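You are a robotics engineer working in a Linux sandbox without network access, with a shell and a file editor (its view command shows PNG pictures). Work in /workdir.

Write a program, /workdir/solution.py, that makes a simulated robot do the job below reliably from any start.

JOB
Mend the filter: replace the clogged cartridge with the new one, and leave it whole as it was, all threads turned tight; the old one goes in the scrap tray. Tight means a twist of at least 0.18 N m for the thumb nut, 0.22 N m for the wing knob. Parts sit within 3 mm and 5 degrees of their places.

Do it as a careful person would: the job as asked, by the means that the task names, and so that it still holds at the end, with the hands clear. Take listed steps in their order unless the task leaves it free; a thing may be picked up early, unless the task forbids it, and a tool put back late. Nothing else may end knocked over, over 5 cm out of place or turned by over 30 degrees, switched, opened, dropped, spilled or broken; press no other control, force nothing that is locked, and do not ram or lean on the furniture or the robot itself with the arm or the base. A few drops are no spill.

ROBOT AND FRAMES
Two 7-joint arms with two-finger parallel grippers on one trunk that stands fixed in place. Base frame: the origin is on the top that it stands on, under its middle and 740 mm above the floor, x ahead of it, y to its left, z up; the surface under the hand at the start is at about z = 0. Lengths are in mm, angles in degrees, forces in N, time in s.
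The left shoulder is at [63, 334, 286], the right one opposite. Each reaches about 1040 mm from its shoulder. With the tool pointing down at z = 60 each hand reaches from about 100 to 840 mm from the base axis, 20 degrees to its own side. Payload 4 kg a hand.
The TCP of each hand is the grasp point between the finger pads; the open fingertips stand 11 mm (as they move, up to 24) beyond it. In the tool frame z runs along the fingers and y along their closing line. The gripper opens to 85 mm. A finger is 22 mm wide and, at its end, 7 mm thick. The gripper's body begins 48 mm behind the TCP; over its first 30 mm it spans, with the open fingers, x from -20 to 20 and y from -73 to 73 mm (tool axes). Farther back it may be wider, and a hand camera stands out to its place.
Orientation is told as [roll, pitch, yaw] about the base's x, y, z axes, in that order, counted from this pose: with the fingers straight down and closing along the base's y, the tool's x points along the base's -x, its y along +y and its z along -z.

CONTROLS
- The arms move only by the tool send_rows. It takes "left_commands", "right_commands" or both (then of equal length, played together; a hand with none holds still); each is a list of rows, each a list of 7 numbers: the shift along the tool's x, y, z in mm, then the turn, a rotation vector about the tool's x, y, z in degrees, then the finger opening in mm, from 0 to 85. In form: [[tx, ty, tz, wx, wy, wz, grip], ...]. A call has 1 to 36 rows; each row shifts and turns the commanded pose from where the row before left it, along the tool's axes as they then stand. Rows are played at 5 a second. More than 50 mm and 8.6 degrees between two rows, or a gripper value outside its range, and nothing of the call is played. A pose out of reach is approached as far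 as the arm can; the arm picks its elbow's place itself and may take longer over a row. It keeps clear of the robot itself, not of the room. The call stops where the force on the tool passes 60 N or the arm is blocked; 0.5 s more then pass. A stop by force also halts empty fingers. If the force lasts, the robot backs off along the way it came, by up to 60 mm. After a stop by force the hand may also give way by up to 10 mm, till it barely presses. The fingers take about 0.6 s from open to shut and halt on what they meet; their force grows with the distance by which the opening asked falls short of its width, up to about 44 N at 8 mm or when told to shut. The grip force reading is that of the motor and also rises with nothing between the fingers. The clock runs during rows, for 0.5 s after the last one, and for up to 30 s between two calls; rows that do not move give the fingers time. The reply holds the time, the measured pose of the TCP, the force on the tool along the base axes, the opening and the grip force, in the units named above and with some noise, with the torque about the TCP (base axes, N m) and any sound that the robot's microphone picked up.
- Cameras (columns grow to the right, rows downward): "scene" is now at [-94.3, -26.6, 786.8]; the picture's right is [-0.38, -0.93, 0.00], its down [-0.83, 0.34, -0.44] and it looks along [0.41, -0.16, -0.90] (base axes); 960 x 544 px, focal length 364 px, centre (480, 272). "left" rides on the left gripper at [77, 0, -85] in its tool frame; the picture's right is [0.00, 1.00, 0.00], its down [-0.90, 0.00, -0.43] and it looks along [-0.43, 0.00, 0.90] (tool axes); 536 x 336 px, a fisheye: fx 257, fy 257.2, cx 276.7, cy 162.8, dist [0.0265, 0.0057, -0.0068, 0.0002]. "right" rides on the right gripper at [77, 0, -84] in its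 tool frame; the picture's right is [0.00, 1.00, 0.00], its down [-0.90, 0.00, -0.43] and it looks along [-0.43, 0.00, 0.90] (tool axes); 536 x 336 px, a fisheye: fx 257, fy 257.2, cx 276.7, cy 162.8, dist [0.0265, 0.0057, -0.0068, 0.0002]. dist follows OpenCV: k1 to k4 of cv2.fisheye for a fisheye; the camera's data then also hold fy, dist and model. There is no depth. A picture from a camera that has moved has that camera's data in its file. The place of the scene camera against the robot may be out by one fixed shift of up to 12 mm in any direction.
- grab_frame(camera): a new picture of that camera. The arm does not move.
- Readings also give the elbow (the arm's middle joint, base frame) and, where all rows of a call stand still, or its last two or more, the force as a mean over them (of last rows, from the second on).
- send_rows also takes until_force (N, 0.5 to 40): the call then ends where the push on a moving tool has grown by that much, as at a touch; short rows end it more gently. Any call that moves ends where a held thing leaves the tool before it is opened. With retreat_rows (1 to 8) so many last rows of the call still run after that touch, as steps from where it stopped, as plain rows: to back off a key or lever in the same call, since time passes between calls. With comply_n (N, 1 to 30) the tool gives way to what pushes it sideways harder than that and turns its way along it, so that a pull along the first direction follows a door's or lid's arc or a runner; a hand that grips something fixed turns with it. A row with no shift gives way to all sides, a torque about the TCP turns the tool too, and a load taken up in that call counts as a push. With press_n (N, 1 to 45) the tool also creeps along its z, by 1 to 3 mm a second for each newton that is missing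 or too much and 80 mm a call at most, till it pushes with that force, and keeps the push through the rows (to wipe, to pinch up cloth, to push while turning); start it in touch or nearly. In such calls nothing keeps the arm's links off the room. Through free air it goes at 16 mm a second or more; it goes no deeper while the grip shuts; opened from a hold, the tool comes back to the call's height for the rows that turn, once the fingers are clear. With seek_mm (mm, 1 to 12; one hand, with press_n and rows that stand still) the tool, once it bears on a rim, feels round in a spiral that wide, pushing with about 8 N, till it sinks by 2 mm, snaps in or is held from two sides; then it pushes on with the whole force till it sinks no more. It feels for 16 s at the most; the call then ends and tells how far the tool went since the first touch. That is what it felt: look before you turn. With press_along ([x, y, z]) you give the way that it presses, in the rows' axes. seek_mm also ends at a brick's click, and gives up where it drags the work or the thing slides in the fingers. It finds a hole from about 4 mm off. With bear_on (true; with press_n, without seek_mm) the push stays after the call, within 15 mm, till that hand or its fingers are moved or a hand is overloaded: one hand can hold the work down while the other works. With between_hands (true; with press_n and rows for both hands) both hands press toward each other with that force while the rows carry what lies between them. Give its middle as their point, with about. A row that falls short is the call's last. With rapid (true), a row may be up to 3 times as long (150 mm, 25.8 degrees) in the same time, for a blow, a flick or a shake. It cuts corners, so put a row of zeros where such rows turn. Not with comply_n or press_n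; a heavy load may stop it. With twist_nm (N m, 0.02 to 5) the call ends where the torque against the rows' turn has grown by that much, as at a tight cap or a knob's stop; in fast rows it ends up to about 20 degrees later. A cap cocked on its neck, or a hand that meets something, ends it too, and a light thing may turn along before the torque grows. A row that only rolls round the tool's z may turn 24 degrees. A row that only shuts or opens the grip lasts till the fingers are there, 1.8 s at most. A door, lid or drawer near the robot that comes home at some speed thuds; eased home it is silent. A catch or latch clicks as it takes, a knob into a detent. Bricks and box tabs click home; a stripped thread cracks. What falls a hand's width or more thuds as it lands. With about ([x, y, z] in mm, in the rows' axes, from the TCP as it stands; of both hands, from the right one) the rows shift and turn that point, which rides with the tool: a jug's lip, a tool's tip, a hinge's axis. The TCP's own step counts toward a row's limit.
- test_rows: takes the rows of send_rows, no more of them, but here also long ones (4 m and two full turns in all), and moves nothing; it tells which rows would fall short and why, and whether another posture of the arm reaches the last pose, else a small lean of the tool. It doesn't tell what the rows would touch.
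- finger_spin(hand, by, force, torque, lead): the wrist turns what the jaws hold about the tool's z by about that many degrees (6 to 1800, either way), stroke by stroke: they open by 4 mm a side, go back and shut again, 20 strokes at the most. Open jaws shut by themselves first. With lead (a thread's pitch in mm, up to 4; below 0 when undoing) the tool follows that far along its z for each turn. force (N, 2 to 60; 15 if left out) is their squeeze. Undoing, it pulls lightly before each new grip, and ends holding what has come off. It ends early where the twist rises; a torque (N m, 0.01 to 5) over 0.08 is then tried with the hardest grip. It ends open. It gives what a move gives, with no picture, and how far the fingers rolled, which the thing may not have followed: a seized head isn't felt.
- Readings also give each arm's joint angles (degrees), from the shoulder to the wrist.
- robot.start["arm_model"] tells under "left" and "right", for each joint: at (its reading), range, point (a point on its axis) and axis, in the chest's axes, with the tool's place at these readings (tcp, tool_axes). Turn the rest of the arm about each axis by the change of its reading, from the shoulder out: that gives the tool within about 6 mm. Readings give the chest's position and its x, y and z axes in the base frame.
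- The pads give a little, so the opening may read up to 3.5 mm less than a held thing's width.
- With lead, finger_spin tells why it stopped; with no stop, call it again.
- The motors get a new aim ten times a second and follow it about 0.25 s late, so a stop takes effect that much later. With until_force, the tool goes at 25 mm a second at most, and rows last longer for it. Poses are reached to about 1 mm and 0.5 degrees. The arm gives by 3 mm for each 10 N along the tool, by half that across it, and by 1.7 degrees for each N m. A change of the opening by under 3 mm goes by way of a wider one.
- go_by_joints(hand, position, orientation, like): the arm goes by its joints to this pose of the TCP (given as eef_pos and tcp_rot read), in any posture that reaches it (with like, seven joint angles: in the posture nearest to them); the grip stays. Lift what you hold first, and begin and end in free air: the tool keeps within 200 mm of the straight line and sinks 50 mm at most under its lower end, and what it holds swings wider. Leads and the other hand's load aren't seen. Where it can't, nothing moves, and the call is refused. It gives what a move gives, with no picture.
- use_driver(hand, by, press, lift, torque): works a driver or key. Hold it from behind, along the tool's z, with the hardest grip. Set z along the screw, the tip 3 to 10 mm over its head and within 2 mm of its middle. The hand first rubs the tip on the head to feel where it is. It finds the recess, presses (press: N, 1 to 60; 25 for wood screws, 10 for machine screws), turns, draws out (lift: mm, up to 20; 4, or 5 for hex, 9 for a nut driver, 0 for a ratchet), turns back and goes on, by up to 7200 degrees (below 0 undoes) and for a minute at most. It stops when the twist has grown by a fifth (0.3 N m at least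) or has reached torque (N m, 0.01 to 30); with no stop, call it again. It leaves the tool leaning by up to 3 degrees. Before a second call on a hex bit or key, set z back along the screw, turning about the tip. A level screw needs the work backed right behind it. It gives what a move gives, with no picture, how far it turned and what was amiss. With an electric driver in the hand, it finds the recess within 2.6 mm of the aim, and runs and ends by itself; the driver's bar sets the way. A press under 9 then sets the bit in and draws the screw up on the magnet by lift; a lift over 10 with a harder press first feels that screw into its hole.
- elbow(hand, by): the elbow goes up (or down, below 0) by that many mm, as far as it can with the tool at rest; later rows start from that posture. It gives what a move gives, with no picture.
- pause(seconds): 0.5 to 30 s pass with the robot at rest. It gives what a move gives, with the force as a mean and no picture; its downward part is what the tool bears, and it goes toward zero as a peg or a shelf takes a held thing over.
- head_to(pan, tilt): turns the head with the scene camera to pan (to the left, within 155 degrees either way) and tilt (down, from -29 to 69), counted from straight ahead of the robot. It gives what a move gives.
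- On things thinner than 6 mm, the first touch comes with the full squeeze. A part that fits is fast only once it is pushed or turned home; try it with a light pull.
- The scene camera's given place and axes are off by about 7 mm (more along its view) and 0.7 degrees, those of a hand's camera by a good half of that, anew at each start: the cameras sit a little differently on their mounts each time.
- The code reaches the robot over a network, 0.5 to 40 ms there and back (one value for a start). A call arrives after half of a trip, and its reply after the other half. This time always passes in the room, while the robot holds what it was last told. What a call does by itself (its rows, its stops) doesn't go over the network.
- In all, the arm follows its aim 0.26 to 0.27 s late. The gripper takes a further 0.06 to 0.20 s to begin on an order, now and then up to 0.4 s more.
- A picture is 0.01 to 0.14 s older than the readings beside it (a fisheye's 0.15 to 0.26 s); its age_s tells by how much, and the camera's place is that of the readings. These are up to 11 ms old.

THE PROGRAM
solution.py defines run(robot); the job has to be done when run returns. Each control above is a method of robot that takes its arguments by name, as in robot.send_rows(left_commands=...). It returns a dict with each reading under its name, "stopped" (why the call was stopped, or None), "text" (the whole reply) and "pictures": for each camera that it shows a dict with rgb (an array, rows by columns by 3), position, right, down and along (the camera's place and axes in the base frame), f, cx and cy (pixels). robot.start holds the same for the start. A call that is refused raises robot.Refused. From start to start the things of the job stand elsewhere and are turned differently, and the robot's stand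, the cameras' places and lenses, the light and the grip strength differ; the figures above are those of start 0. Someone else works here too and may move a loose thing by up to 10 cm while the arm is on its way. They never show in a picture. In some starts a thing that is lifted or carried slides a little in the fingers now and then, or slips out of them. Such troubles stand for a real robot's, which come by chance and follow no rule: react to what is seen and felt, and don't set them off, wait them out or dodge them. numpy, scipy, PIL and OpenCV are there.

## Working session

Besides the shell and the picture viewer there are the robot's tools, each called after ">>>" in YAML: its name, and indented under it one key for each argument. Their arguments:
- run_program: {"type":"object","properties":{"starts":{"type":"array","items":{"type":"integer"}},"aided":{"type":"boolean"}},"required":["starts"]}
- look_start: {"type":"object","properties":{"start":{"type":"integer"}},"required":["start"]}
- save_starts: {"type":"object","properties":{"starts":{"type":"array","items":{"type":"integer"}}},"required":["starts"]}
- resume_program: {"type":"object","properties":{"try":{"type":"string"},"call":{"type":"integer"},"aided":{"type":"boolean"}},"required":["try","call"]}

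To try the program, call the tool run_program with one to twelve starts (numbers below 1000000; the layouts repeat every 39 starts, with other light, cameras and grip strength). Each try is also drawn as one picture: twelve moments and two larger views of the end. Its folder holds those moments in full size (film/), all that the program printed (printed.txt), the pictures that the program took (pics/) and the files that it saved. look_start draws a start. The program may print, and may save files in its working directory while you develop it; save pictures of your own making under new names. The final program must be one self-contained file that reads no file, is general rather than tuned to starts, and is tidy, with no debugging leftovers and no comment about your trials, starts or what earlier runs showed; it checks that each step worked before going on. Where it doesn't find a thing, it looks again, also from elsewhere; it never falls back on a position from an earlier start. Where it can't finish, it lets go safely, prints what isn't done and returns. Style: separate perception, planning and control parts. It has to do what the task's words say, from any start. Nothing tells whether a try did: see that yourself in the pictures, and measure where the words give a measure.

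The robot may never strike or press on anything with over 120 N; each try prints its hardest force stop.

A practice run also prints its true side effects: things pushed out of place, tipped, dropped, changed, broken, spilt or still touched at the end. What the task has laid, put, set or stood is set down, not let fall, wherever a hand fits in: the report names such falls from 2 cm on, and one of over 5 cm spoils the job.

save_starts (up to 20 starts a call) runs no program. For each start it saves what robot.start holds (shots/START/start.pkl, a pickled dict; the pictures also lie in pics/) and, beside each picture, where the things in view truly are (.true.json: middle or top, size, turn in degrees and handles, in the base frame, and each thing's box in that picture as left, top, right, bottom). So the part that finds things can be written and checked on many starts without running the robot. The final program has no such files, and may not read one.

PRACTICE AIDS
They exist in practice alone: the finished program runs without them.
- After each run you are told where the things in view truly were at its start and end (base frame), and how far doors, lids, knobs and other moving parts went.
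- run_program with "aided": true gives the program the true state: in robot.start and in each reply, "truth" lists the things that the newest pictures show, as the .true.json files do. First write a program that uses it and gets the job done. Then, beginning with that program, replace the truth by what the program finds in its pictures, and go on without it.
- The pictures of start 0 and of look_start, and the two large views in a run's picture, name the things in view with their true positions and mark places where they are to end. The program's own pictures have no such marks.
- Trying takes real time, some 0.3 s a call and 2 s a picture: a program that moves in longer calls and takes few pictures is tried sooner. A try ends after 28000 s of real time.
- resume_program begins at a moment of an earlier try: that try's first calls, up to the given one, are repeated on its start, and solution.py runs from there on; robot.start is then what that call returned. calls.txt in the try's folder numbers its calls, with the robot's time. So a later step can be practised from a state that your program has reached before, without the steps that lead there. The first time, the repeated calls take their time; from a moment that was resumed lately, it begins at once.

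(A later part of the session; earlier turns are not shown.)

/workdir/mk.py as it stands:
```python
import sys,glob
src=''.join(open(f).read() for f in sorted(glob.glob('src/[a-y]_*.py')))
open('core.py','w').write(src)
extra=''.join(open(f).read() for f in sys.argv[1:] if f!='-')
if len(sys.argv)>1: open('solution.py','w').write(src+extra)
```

>>> run_program:
  starts: [25,9,15,20,26,37,21,28,29,31,35,7]
  aided: true

```text
start 25: the program ran to its end; ended at 57 s after 27 calls; force stops 0; side effects: none; picture: runs/031_start25/film.png
truly, at the start (base frame, mm): new cartridge middle [727.0, -98.0, 20.0], turned 33.0 degrees; filter bowl middle [600.0, -85.0, 72.0], turned 0.0 degrees; thumb nut middle [600.0, -85.0, 84.0], turned 0.0 degrees; wing knob middle [600.0, -85.0, 128.0], turned 0.0 degrees; clogged cartridge middle [600.0, -85.0, 55.0], turned 0.0 degrees; scrap tray top [866.0, -68.0, 4.0], turned 171.0 degrees
truly, at the end (base frame, mm): new cartridge middle [727.0, -98.0, 20.0], turned 33.0 degrees; filter bowl middle [600.0, -85.0, 72.0], turned 0.0 degrees; thumb nut middle [600.0, -85.0, 84.0], turned 0.0 degrees; wing knob middle [600.0, -85.0, 128.0], turned 0.0 degrees; clogged cartridge middle [600.0, -85.0, 55.0], turned 0.0 degrees; scrap tray top [866.0, -68.0, 4.0], turned 171.0 degrees
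! right ['scr 4', 'new 1'] ['0.89 295.16944286290885', '0.89 290.38767191463205'] finds 1
real time 96 calls 27 clock 56.8 slips 0 seeks 0

start 9: the program ran to its end; ended at 50 s after 22 calls; force stops 0; side effects: none; picture: runs/031_start9/film.png
truly, at the start (base frame, mm): new cartridge middle [309.0, -149.0, 20.0], turned -89.0 degrees; filter bowl middle [185.0, -200.0, 72.0], turned 90.0 degrees; thumb nut middle [185.0, -200.0, 84.0], turned 90.0 degrees; wing knob middle [185.0, -200.0, 128.0], turned 90.0 degrees; clogged cartridge middle [185.0, -200.0, 55.0], turned 90.0 degrees; scrap tray top [130.0, 120.0, 4.0], turned 90.0 degrees
truly, at the end (base frame, mm): new cartridge middle [309.0, -149.0, 20.0], turned -89.0 degrees; filter bowl middle [185.0, -200.0, 72.0], turned 90.0 degrees; thumb nut middle [185.0, -200.0, 84.0], turned 90.0 degrees; wing knob middle [185.0, -200.0, 128.0], turned 90.0 degrees; clogged cartridge middle [185.0, -200.0, 55.0], turned 90.0 degrees; scrap tray top [130.0, 120.0, 4.0], turned 90.0 degrees; scrap tray middle [130.0, 120.0, 20.0], turned 90.0 degrees; leaflet middle [-195.0, -135.0, 133.0], turned 99.0 degrees
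! left ['scr 10', 'new 6'] ['0.83 75.0', '0.9 205.0'] finds 0
real time 104 calls 22 clock 50.3 slips 0 seeks 0

start 15: the program ran to its end; ended at 50 s after 21 calls; force stops 0; side effects: none; picture: runs/031_start15/film.png
truly, at the start (base frame, mm): new cartridge middle [202.0, -28.0, 20.0], turned -132.0 degrees; filter bowl middle [115.0, 150.0, 72.0], turned -90.0 degrees; thumb nut middle [115.0, 150.0, 84.0], turned -90.0 degrees; wing knob middle [115.0, 150.0, 128.0], turned -90.0 degrees; clogged cartridge middle [115.0, 150.0, 55.0], turned -90.0 degrees; scrap tray top [170.0, -170.0, 4.0], turned -90.0 degrees; leaflet middle [424.0, 239.0, 133.0], turned -87.0 degrees; scrap tray middle [170.0, -170.0, 20.0], turned -90.0 degrees
truly, at the end (base frame, mm): new cartridge middle [202.0, -28.0, 20.0], turned -132.0 degrees; filter bowl middle [115.0, 150.0, 72.0], turned -90.0 degrees; thumb nut middle [115.0, 150.0, 84.0], turned -90.0 degrees; wing knob middle [115.0, 150.0, 128.0], turned -90.0 degrees; clogged cartridge middle [115.0, 150.0, 55.0], turned -90.0 degrees; scrap tray top [170.0, -170.0, 4.0], turned -90.0 degrees; leaflet middle [424.0, 239.0, 133.0], turned -87.0 degrees; scrap tray middle [170.0, -170.0, 20.0], turned -90.0 degrees
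! right ['scr 7', 'new 4'] ['0.9 107.9351657246145', '0.87 141.15594213493102'] finds 0
real time 104 calls 21 clock 50.1 slips 0 seeks 0

start 20: the program ran to its end; ended at 48 s after 21 calls; force stops 0; side effects: none; picture: runs/031_start20/film.png
truly, at the start (base frame, mm): new cartridge middle [19.0, -198.0, 20.0], turned 41.0 degrees; filter bowl middle [215.0, -50.0, 72.0], turned -90.0 degrees; thumb nut middle [215.0, -50.0, 84.0], turned -90.0 degrees; wing knob middle [215.0, -50.0, 128.0], turned -90.0 degrees; clogged cartridge middle [215.0, -50.0, 55.0], turned -90.0 degrees; scrap tray top [270.0, -370.0, 4.0], turned -90.0 degrees; leaflet middle [605.0, 48.0, 133.0], turned -84.0 degrees; scrap tray middle [270.0, -370.0, 20.0], turned -90.0 degrees
truly, at the end (base frame, mm): new cartridge middle [19.0, -198.0, 20.0], turned 41.0 degrees; filter bowl middle [215.0, -50.0, 72.0], turned -90.0 degrees; thumb nut middle [215.0, -50.0, 84.0], turned -90.0 degrees; wing knob middle [215.0, -50.0, 128.0], turned -90.0 degrees; clogged cartridge middle [215.0, -50.0, 55.0], turned -90.0 degrees; scrap tray top [270.0, -370.0, 4.0], turned -90.0 degrees; scrap tray middle [270.0, -370.0, 20.0], turned -90.0 degrees; leaflet middle [605.0, 48.0, 133.0], turned -84.0 degrees
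! left ['scr 3', 'new 1'] ['0.94 259.32604959779883', '0.91 495.0252518811541'] finds 0
real time 83 calls 21 clock 48.4 slips 0 seeks 0

start 26: the program ran to its end; ended at 51 s after 23 calls; force stops 0; side effects: none; picture: runs/031_start26/film.png
truly, at the start (base frame, mm): new cartridge middle [259.0, 99.0, 20.0], turned -23.0 degrees; filter bowl middle [115.0, 150.0, 72.0], turned -90.0 degrees; thumb nut middle [115.0, 150.0, 84.0], turned -90.0 degrees; wing knob middle [115.0, 150.0, 128.0], turned -90.0 degrees; clogged cartridge middle [115.0, 150.0, 55.0], turned -90.0 degrees; scrap tray top [170.0, -170.0, 4.0], turned -90.0 degrees; leaflet middle [470.0, 168.0, 133.0], turned -80.0 degrees; scrap tray middle [170.0, -170.0, 20.0], turned -90.0 degrees
truly, at the end (base frame, mm): new cartridge middle [259.0, 99.0, 20.0], turned -23.0 degrees; filter bowl middle [115.0, 150.0, 72.0], turned -90.0 degrees; thumb nut middle [115.0, 150.0, 84.0], turned -90.0 degrees; wing knob middle [115.0, 150.0, 128.0], turned -90.0 degrees; clogged cartridge middle [115.0, 150.0, 55.0], turned -90.0 degrees; scrap tray top [170.0, -170.0, 4.0], turned -90.0 degrees; leaflet middle [470.0, 168.0, 133.0], turned -80.0 degrees; scrap tray middle [170.0, -170.0, 20.0], turned -90.0 degrees
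! right ['scr 8', 'new 4'] ['0.96 249.899979991996', '0.92 120.10412149464314'] finds 0
real time 77 calls 23 clock 50.5 slips 0 seeks 0

start 37: the program ran to its end; ended at 51 s after 22 calls; force stops 0; side effects: none; picture: runs/031_start37/film.png
truly, at the start (base frame, mm): new cartridge middle [81.0, -190.0, 20.0], turned 153.0 degrees; filter bowl middle [165.0, -50.0, 72.0], turned -90.0 degrees; thumb nut middle [165.0, -50.0, 84.0], turned -90.0 degrees; wing knob middle [165.0, -50.0, 128.0], turned -90.0 degrees; clogged cartridge middle [165.0, -50.0, 55.0], turned -90.0 degrees; scrap tray top [220.0, -370.0, 4.0], turned -90.0 degrees; leaflet middle [555.0, -110.0, 133.0], turned -92.0 degrees; scrap tray middle [220.0, -370.0, 20.0], turned -90.0 degrees
truly, at the end (base frame, mm): new cartridge middle [81.0, -190.0, 20.0], turned 153.0 degrees; filter bowl middle [165.0, -50.0, 72.0], turned -90.0 degrees; thumb nut middle [165.0, -50.0, 84.0], turned -90.0 degrees; wing knob middle [165.0, -50.0, 128.0], turned -90.0 degrees; clogged cartridge middle [165.0, -50.0, 55.0], turned -90.0 degrees; scrap tray top [220.0, -370.0, 4.0], turned -90.0 degrees; scrap tray middle [220.0, -370.0, 20.0], turned -90.0 degrees; leaflet middle [555.0, -110.0, 133.0], turned -92.0 degrees
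! left ['scr 4', 'new 1'] ['0.79 178.04493814764857', '0.93 210.05951537600004'] finds 0
real time 88 calls 22 clock 50.9 slips 0 seeks 0

start 21: the program ran to its end; ended at 48 s after 20 calls; force stops 0; side effects: none; picture: runs/031_start21/film.png
truly, at the start (base frame, mm): new cartridge middle [634.0, 53.0, 20.0], turned -37.0 degrees; filter bowl middle [600.0, -85.0, 72.0], turned 0.0 degrees; thumb nut middle [600.0, -85.0, 84.0], turned 0.0 degrees; wing knob middle [600.0, -85.0, 128.0], turned 0.0 degrees; clogged cartridge middle [600.0, -85.0, 55.0], turned 0.0 degrees; scrap tray top [863.0, -62.0, 4.0], turned 103.0 degrees
truly, at the end (base frame, mm): new cartridge middle [634.0, 53.0, 20.0], turned -37.0 degrees; filter bowl middle [600.0, -85.0, 72.0], turned 0.0 degrees; thumb nut middle [600.0, -85.0, 84.0], turned 0.0 degrees; wing knob middle [600.0, -85.0, 128.0], turned 0.0 degrees; clogged cartridge middle [600.0, -85.0, 55.0], turned 0.0 degrees; scrap tray top [863.0, -62.0, 4.0], turned 103.0 degrees; scrap tray middle [863.0, -62.0, 20.0], turned 103.0 degrees; leaflet middle [643.0, 299.0, 133.0], turned -13.0 degrees
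! right ['scr 5', 'new 6'] ['0.89 186.07794065928397', '0.82 140.80127840328723'] finds 0
real time 102 calls 20 clock 48.1 slips 0 seeks 0

start 28: the program ran to its end; ended at 49 s after 22 calls; force stops 0; side effects: none; picture: runs/031_start28/film.png
truly, at the start (base frame, mm): new cartridge middle [671.0, 52.0, 20.0], turned 68.0 degrees; filter bowl middle [600.0, -85.0, 72.0], turned 0.0 degrees; thumb nut middle [600.0, -85.0, 84.0], turned 0.0 degrees; wing knob middle [600.0, -85.0, 128.0], turned 0.0 degrees; clogged cartridge middle [600.0, -85.0, 55.0], turned 0.0 degrees; scrap tray top [920.0, -30.0, 4.0], turned 0.0 degrees; leaflet middle [503.0, 253.0, 133.0], turned -10.0 degrees
truly, at the end (base frame, mm): new cartridge middle [671.0, 52.0, 20.0], turned 68.0 degrees; filter bowl middle [600.0, -85.0, 72.0], turned 0.0 degrees; thumb nut middle [600.0, -85.0, 84.0], turned 0.0 degrees; wing knob middle [600.0, -85.0, 128.0], turned 0.0 degrees; clogged cartridge middle [600.0, -85.0, 55.0], turned 0.0 degrees; scrap tray top [920.0, -30.0, 4.0], turned 0.0 degrees; leaflet middle [503.0, 253.0, 133.0], turned -10.0 degrees; scrap tray middle [920.0, -30.0, 20.0], turned 0.0 degrees
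! right ['scr 2', 'new 0'] ['0.9 186.68154702594472', '0.82 66.70832032063167'] finds 0
real time 105 calls 22 clock 48.8 slips 0 seeks 0

start 29: the program ran to its end; ended at 48 s after 22 calls; force stops 0; side effects: none; picture: runs/031_start29/film.png
truly, at the start (base frame, mm): new cartridge middle [705.0, -204.0, 20.0], turned -93.0 degrees; filter bowl middle [600.0, -85.0, 72.0], turned 0.0 degrees; thumb nut middle [600.0, -85.0, 84.0], turned 0.0 degrees; wing knob middle [600.0, -85.0, 128.0], turned 0.0 degrees; clogged cartridge middle [600.0, -85.0, 55.0], turned 0.0 degrees; scrap tray top [920.0, -30.0, 4.0], turned 0.0 degrees; leaflet middle [481.0, 234.0, 133.0], turned -16.0 degrees
truly, at the end (base frame, mm): new cartridge middle [705.0, -204.0, 20.0], turned -93.0 degrees; filter bowl middle [600.0, -85.0, 72.0], turned 0.0 degrees; thumb nut middle [600.0, -85.0, 84.0], turned 0.0 degrees; wing knob middle [600.0, -85.0, 128.0], turned 0.0 degrees; clogged cartridge middle [600.0, -85.0, 55.0], turned 0.0 degrees; scrap tray top [920.0, -30.0, 4.0], turned 0.0 degrees; leaflet middle [481.0, 234.0, 133.0], turned -16.0 degrees; scrap tray middle [920.0, -30.0, 20.0], turned 0.0 degrees
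! right ['scr 4', 'new 2'] ['0.86 215.69654610122993', '0.73 210.0'] finds 0
real time 73 calls 22 clock 47.7 slips 0 seeks 0

start 31: the program ran to its end; ended at 50 s after 24 calls; force stops 0; side effects: none; picture: runs/031_start31/film.png
truly, at the start (base frame, mm): new cartridge middle [727.0, -284.0, 20.0], turned -24.0 degrees; filter bowl middle [600.0, -85.0, 72.0], turned 0.0 degrees; thumb nut middle [600.0, -85.0, 84.0], turned 0.0 degrees; wing knob middle [600.0, -85.0, 128.0], turned 0.0 degrees; clogged cartridge middle [600.0, -85.0, 55.0], turned 0.0 degrees; scrap tray top [920.0, -30.0, 4.0], turned 0.0 degrees; leaflet middle [621.0, 239.0, 133.0], turned 21.0 degrees
truly, at the end (base frame, mm): new cartridge middle [727.0, -284.0, 20.0], turned -24.0 degrees; filter bowl middle [600.0, -85.0, 72.0], turned 0.0 degrees; thumb nut middle [600.0, -85.0, 84.0], turned 0.0 degrees; wing knob middle [600.0, -85.0, 128.0], turned 0.0 degrees; clogged cartridge middle [600.0, -85.0, 55.0], turned 0.0 degrees; scrap tray top [920.0, -30.0, 4.0], turned 0.0 degrees; leaflet middle [621.0, 239.0, 133.0], turned 21.0 degrees; scrap tray middle [920.0, -30.0, 20.0], turned 0.0 degrees
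! right ['scr 7', 'new 7'] ['0.96 259.32604959779883', '0.84 130.384048104053'] finds 0
real time 76 calls 24 clock 50.1 slips 0 seeks 0

start 35: the program ran to its end; ended at 48 s after 22 calls; force stops 0; side effects: none; picture: runs/031_start35/film.png
truly, at the start (base frame, mm): new cartridge middle [364.0, -172.0, 20.0], turned 110.0 degrees; filter bowl middle [265.0, 50.0, 72.0], turned -90.0 degrees; thumb nut middle [265.0, 50.0, 84.0], turned -90.0 degrees; wing knob middle [265.0, 50.0, 128.0], turned -90.0 degrees; clogged cartridge middle [265.0, 50.0, 55.0], turned -90.0 degrees; scrap tray top [186.0, -177.0, 4.0], turned -170.0 degrees; leaflet middle [582.0, 145.0, 133.0], turned -84.0 degrees; scrap tray middle [186.0, -177.0, 20.0], turned -170.0 degrees
truly, at the end (base frame, mm): new cartridge middle [364.0, -172.0, 20.0], turned 110.0 degrees; filter bowl middle [265.0, 50.0, 72.0], turned -90.0 degrees; thumb nut middle [265.0, 50.0, 84.0], turned -90.0 degrees; wing knob middle [265.0, 50.0, 128.0], turned -90.0 degrees; clogged cartridge middle [265.0, 50.0, 55.0], turned -90.0 degrees; scrap tray top [186.0, -177.0, 4.0], turned -170.0 degrees; scrap tray middle [186.0, -177.0, 20.0], turned -170.0 degrees; leaflet middle [582.0, 145.0, 133.0], turned -84.0 degrees
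! left ['scr 4', 'new 5'] ['0.96 145.0', '0.84 176.13914953808535'] finds 0
real time 74 calls 22 clock 47.6 slips 0 seeks 0

start 7: the program ran to its end; ended at 50 s after 23 calls; force stops 0; side effects: none; picture: runs/031_start7/film.png
truly, at the start (base frame, mm): new cartridge middle [58.0, 94.0, 20.0], turned -90.0 degrees; filter bowl middle [215.0, 100.0, 72.0], turned -90.0 degrees; thumb nut middle [215.0, 100.0, 84.0], turned -90.0 degrees; wing knob middle [215.0, 100.0, 128.0], turned -90.0 degrees; clogged cartridge middle [215.0, 100.0, 55.0], turned -90.0 degrees; scrap tray top [270.0, -220.0, 4.0], turned -90.0 degrees; scrap tray middle [270.0, -220.0, 20.0], turned -90.0 degrees; leaflet middle [533.0, 171.0, 133.0], turned -96.0 degrees
truly, at the end (base frame, mm): new cartridge middle [58.0, 94.0, 20.0], turned -90.0 degrees; filter bowl middle [215.0, 100.0, 72.0], turned -90.0 degrees; thumb nut middle [215.0, 100.0, 84.0], turned -90.0 degrees; wing knob middle [215.0, 100.0, 128.0], turned -90.0 degrees; clogged cartridge middle [215.0, 100.0, 55.0], turned -90.0 degrees; scrap tray top [270.0, -220.0, 4.0], turned -90.0 degrees; leaflet middle [533.0, 171.0, 133.0], turned -96.0 degrees; scrap tray middle [270.0, -220.0, 20.0], turned -90.0 degrees
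! right ['scr 10', 'new 7'] ['0.95 243.00205760445735', '0.91 175.0'] finds 0
real time 87 calls 23 clock 50.2 slips 0 seeks 0
```

```bash
cd /workdir && grep -h "route\|filter \[\|refused\|off aim\|call " runs/031_start{20,7,15,9}/debug.txt | cut -c1-150; python3 mk.py dev.py
```

```text
  route to [ 214.  -42.  195. -240.    0.] cost 15 
  route to [ 213.  -46.  190. -285.   35.] cost 39 
  filter [214.5 -50.2] knob 89.9 mount [-1.2 -1.1 -8.7  0.  -0.1  0.3] 0.92
  route to [ 232.  116.  195. -105.    0.] cost 17 
  route to [211.  96. 190. -75.  35.] cost 31 
  filter [215.2  99.4] knob 90.1 mount [-1.4 -3.5 -2.5  0.3 -0.3  0.1] 0.94
  route to [ 92. 140. 195. -90.   0.] cost 21 
  route to [117. 144. 190. -60.  35.] cost 44 
  filter [114.3 149.6] knob 90.1 mount [ 1.5 -4.3 -0.4  0.3  0.2 -0.2] 0.94
  route to [ 164. -205.  195. -240.    0.] cost 21 
  route to [ 188. -200.  190. -285.   35.] cost 29 
  filter [ 184.2 -199.9] knob 89.9 mount [ 0.9  3.3  2.8 -0.1 -0.3  0.1] 0.92
```

>>> run_program:
  starts: [20,7,37,26,35,28]
  aided: true

```text
start 20: the program ran to its end; ended at 754 s after 309 calls; force stops 0; side effects: none; picture: runs/032_start20/film.png
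truly, at the start (base frame, mm): new cartridge middle [19.0, -198.0, 20.0], turned 41.0 degrees; filter bowl middle [215.0, -50.0, 72.0], turned -90.0 degrees; thumb nut middle [215.0, -50.0, 84.0], turned -90.0 degrees; wing knob middle [215.0, -50.0, 128.0], turned -90.0 degrees; clogged cartridge middle [215.0, -50.0, 55.0], turned -90.0 degrees; scrap tray top [270.0, -370.0, 4.0], turned -90.0 degrees; leaflet middle [605.0, 48.0, 133.0], turned -84.0 degrees; scrap tray middle [270.0, -370.0, 20.0], turned -90.0 degrees
truly, at the end (base frame, mm): new cartridge middle [214.0, -50.0, 55.0], turned 11.0 degrees; filter bowl middle [215.0, -51.0, 72.0], turned -91.0 degrees; thumb nut middle [215.0, -50.0, 84.0], turned -107.0 degrees; wing knob middle [215.0, -50.0, 128.0], turned -88.0 degrees; clogged cartridge middle [270.0, -370.0, 24.0], turned -44.0 degrees; scrap tray top [270.0, -370.0, 4.0], turned -90.0 degrees
real time 965 calls 309 clock 753.5 slips 0 seeks 0

start 7: the program ran to its end; ended at 735 s after 316 calls; force stops 0; side effects: none; picture: runs/032_start7/film.png
truly, at the start (base frame, mm): new cartridge middle [58.0, 94.0, 20.0], turned -90.0 degrees; filter bowl middle [215.0, 100.0, 72.0], turned -90.0 degrees; thumb nut middle [215.0, 100.0, 84.0], turned -90.0 degrees; wing knob middle [215.0, 100.0, 128.0], turned -90.0 degrees; clogged cartridge middle [215.0, 100.0, 55.0], turned -90.0 degrees; scrap tray top [270.0, -220.0, 4.0], turned -90.0 degrees; scrap tray middle [270.0, -220.0, 20.0], turned -90.0 degrees; leaflet middle [533.0, 171.0, 133.0], turned -96.0 degrees
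truly, at the end (base frame, mm): new cartridge middle [215.0, 99.0, 55.0], turned 178.0 degrees; filter bowl middle [216.0, 100.0, 72.0], turned -100.0 degrees; thumb nut middle [215.0, 100.0, 84.0], turned -86.0 degrees; wing knob middle [215.0, 100.0, 128.0], turned -110.0 degrees; clogged cartridge middle [270.0, -219.0, 24.0], turned -45.0 degrees; scrap tray top [270.0, -220.0, 4.0], turned -90.0 degrees
real time 999 calls 316 clock 735.3 slips 0 seeks 0

start 37: the program ran to its end; ended at 713 s after 308 calls; force stops 0; side effects: none; picture: runs/032_start37/film.png
truly, at the start (base frame, mm): new cartridge middle [81.0, -190.0, 20.0], turned 153.0 degrees; filter bowl middle [165.0, -50.0, 72.0], turned -90.0 degrees; thumb nut middle [165.0, -50.0, 84.0], turned -90.0 degrees; wing knob middle [165.0, -50.0, 128.0], turned -90.0 degrees; clogged cartridge middle [165.0, -50.0, 55.0], turned -90.0 degrees; scrap tray top [220.0, -370.0, 4.0], turned -90.0 degrees; leaflet middle [555.0, -110.0, 133.0], turned -92.0 degrees; scrap tray middle [220.0, -370.0, 20.0], turned -90.0 degrees
truly, at the end (base frame, mm): new cartridge middle [165.0, -49.0, 55.0], turned 153.0 degrees; filter bowl middle [164.0, -50.0, 72.0], turned -105.0 degrees; thumb nut middle [165.0, -50.0, 84.0], turned -68.0 degrees; wing knob middle [165.0, -50.0, 128.0], turned -91.0 degrees; clogged cartridge middle [219.0, -370.0, 24.0], turned -45.0 degrees; scrap tray top [220.0, -370.0, 4.0], turned -90.0 degrees
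real time 927 calls 308 clock 713.1 slips 0 seeks 0

start 26: the program ran to its end; ended at 763 s after 293 calls; force stops 0; side effects: none; picture: runs/032_start26/film.png
truly, at the start (base frame, mm): new cartridge middle [259.0, 99.0, 20.0], turned -23.0 degrees; filter bowl middle [115.0, 150.0, 72.0], turned -90.0 degrees; thumb nut middle [115.0, 150.0, 84.0], turned -90.0 degrees; wing knob middle [115.0, 150.0, 128.0], turned -90.0 degrees; clogged cartridge middle [115.0, 150.0, 55.0], turned -90.0 degrees; scrap tray top [170.0, -170.0, 4.0], turned -90.0 degrees; leaflet middle [470.0, 168.0, 133.0], turned -80.0 degrees; scrap tray middle [170.0, -170.0, 20.0], turned -90.0 degrees
truly, at the end (base frame, mm): new cartridge middle [114.0, 151.0, 55.0], turned -83.0 degrees; filter bowl middle [115.0, 151.0, 72.0], turned -60.0 degrees; thumb nut middle [115.0, 150.0, 84.0], turned 82.0 degrees; wing knob middle [115.0, 150.0, 128.0], turned -143.0 degrees; clogged cartridge middle [169.0, -168.0, 24.0], turned -61.0 degrees; scrap tray top [170.0, -170.0, 4.0], turned -90.0 degrees
real time 1049 calls 293 clock 762.9 slips 0 seeks 0

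start 35: the program ran to its end; ended at 707 s after 293 calls; force stops 0; side effects: none; picture: runs/032_start35/film.png
truly, at the start (base frame, mm): new cartridge middle [364.0, -172.0, 20.0], turned 110.0 degrees; filter bowl middle [265.0, 50.0, 72.0], turned -90.0 degrees; thumb nut middle [265.0, 50.0, 84.0], turned -90.0 degrees; wing knob middle [265.0, 50.0, 128.0], turned -90.0 degrees; clogged cartridge middle [265.0, 50.0, 55.0], turned -90.0 degrees; scrap tray top [186.0, -177.0, 4.0], turned -170.0 degrees; leaflet middle [582.0, 145.0, 133.0], turned -84.0 degrees; scrap tray middle [186.0, -177.0, 20.0], turned -170.0 degrees
truly, at the end (base frame, mm): new cartridge middle [265.0, 51.0, 55.0], turned 141.0 degrees; filter bowl middle [264.0, 50.0, 72.0], turned 106.0 degrees; thumb nut middle [265.0, 50.0, 84.0], turned -143.0 degrees; wing knob middle [265.0, 50.0, 128.0], turned -63.0 degrees; clogged cartridge middle [187.0, -175.0, 24.0], turned -125.0 degrees; scrap tray top [186.0, -177.0, 4.0], turned -170.0 degrees
real time 914 calls 293 clock 707.0 slips 0 seeks 0

start 28: the program ran to its end; ended at 704 s after 291 calls; force stops 0; side effects: none; picture: runs/032_start28/film.png
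truly, at the start (base frame, mm): new cartridge middle [671.0, 52.0, 20.0], turned 68.0 degrees; filter bowl middle [600.0, -85.0, 72.0], turned 0.0 degrees; thumb nut middle [600.0, -85.0, 84.0], turned 0.0 degrees; wing knob middle [600.0, -85.0, 128.0], turned 0.0 degrees; clogged cartridge middle [600.0, -85.0, 55.0], turned 0.0 degrees; scrap tray top [920.0, -30.0, 4.0], turned 0.0 degrees; leaflet middle [503.0, 253.0, 133.0], turned -10.0 degrees
truly, at the end (base frame, mm): new cartridge middle [601.0, -85.0, 55.0], turned -52.0 degrees; filter bowl middle [601.0, -85.0, 72.0], turned 0.0 degrees; thumb nut middle [600.0, -85.0, 84.0], turned -56.0 degrees; wing knob middle [600.0, -85.0, 128.0], turned 16.0 degrees; clogged cartridge middle [921.0, -31.0, 24.0], turned 30.0 degrees; scrap tray top [920.0, -30.0, 4.0], turned 0.0 degrees
real time 926 calls 291 clock 704.1 slips 0 seeks 0
```

```bash
cd /workdir; ls; ls runs | tail -12; wc -l src/*.py solution.py; ls runs/032_*
```

```text
brk.py
cam.py
core.py
dev.py
ed.py
exp.py
kin.py
lg.py
lib0.py
mk.py
mont.py
only_survey.py
pics
runs
sab.py
shots
solution.py
src
src_v1
src_v2
start0
t1.py
t10.py
t11.py
t12.py
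t13.py
t14.py
t15.py
t16.py
t17.py
t18.py
t19.py
t2.py
t20.py
t21.py
t22.py
t23.py
t24.py
t25.py
t3.py
t4.py
t5.py
t6.py
t7.py
t8.py
t9.py
t_util.py
tab.py
tri.py
031_start29
031_start31
031_start35
031_start37
031_start7
031_start9
032_start20
032_start26
032_start28
032_start35
032_start37
032_start7
   267 src/a_base.py
   420 src/b_see.py
   272 src/c_plan.py
   653 src/d_control.py
  1707 solution.py
  3319 total
runs/032_start20:
calls.txt
debug.txt
film
film.png
log.pkl
pics
printed.txt
solution.py
state1.pkl
state2.pkl
state3.pkl
state4.pkl
state5.pkl
state6.pkl
state7.pkl
state8.pkl
state9.pkl

runs/032_start26:
calls.txt
debug.txt
film
film.png
log.pkl
pics
printed.txt
solution.py
state1.pkl
state2.pkl
state3.pkl
state4.pkl
state5.pkl
state6.pkl
state7.pkl
state8.pkl
state9.pkl

runs/032_start28:
calls.txt
debug.txt
film
film.png
log.pkl
pics
printed.txt
solution.py
state1.pkl
state2.pkl
state3.pkl
state4.pkl
state5.pkl
state6.pkl
state7.pkl
state8.pkl
state9.pkl

runs/032_start35:
calls.txt
debug.txt
film
film.png
log.pkl
pics
printed.txt
solution.py
state1.pkl
state2.pkl
state3.pkl
state4.pkl
state5.pkl
state6.pkl
state7.pkl
state8.pkl
state9.pkl

runs/032_start37:
calls.txt
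debug.txt
film
film.png
log.pkl
pics
printed.txt
solution.py
state1.pkl
state2.pkl
state3.pkl
state4.pkl
state5.pkl
state6.pkl
state7.pkl
state8.pkl
state9.pkl

runs/032_start7:
calls.txt
debug.txt
film
film.png
log.pkl
pics
printed.txt
solution.py
state1.pkl
state2.pkl
state3.pkl
state4.pkl
state5.pkl
state6.pkl
state7.pkl
state8.pkl
state9.pkl
```

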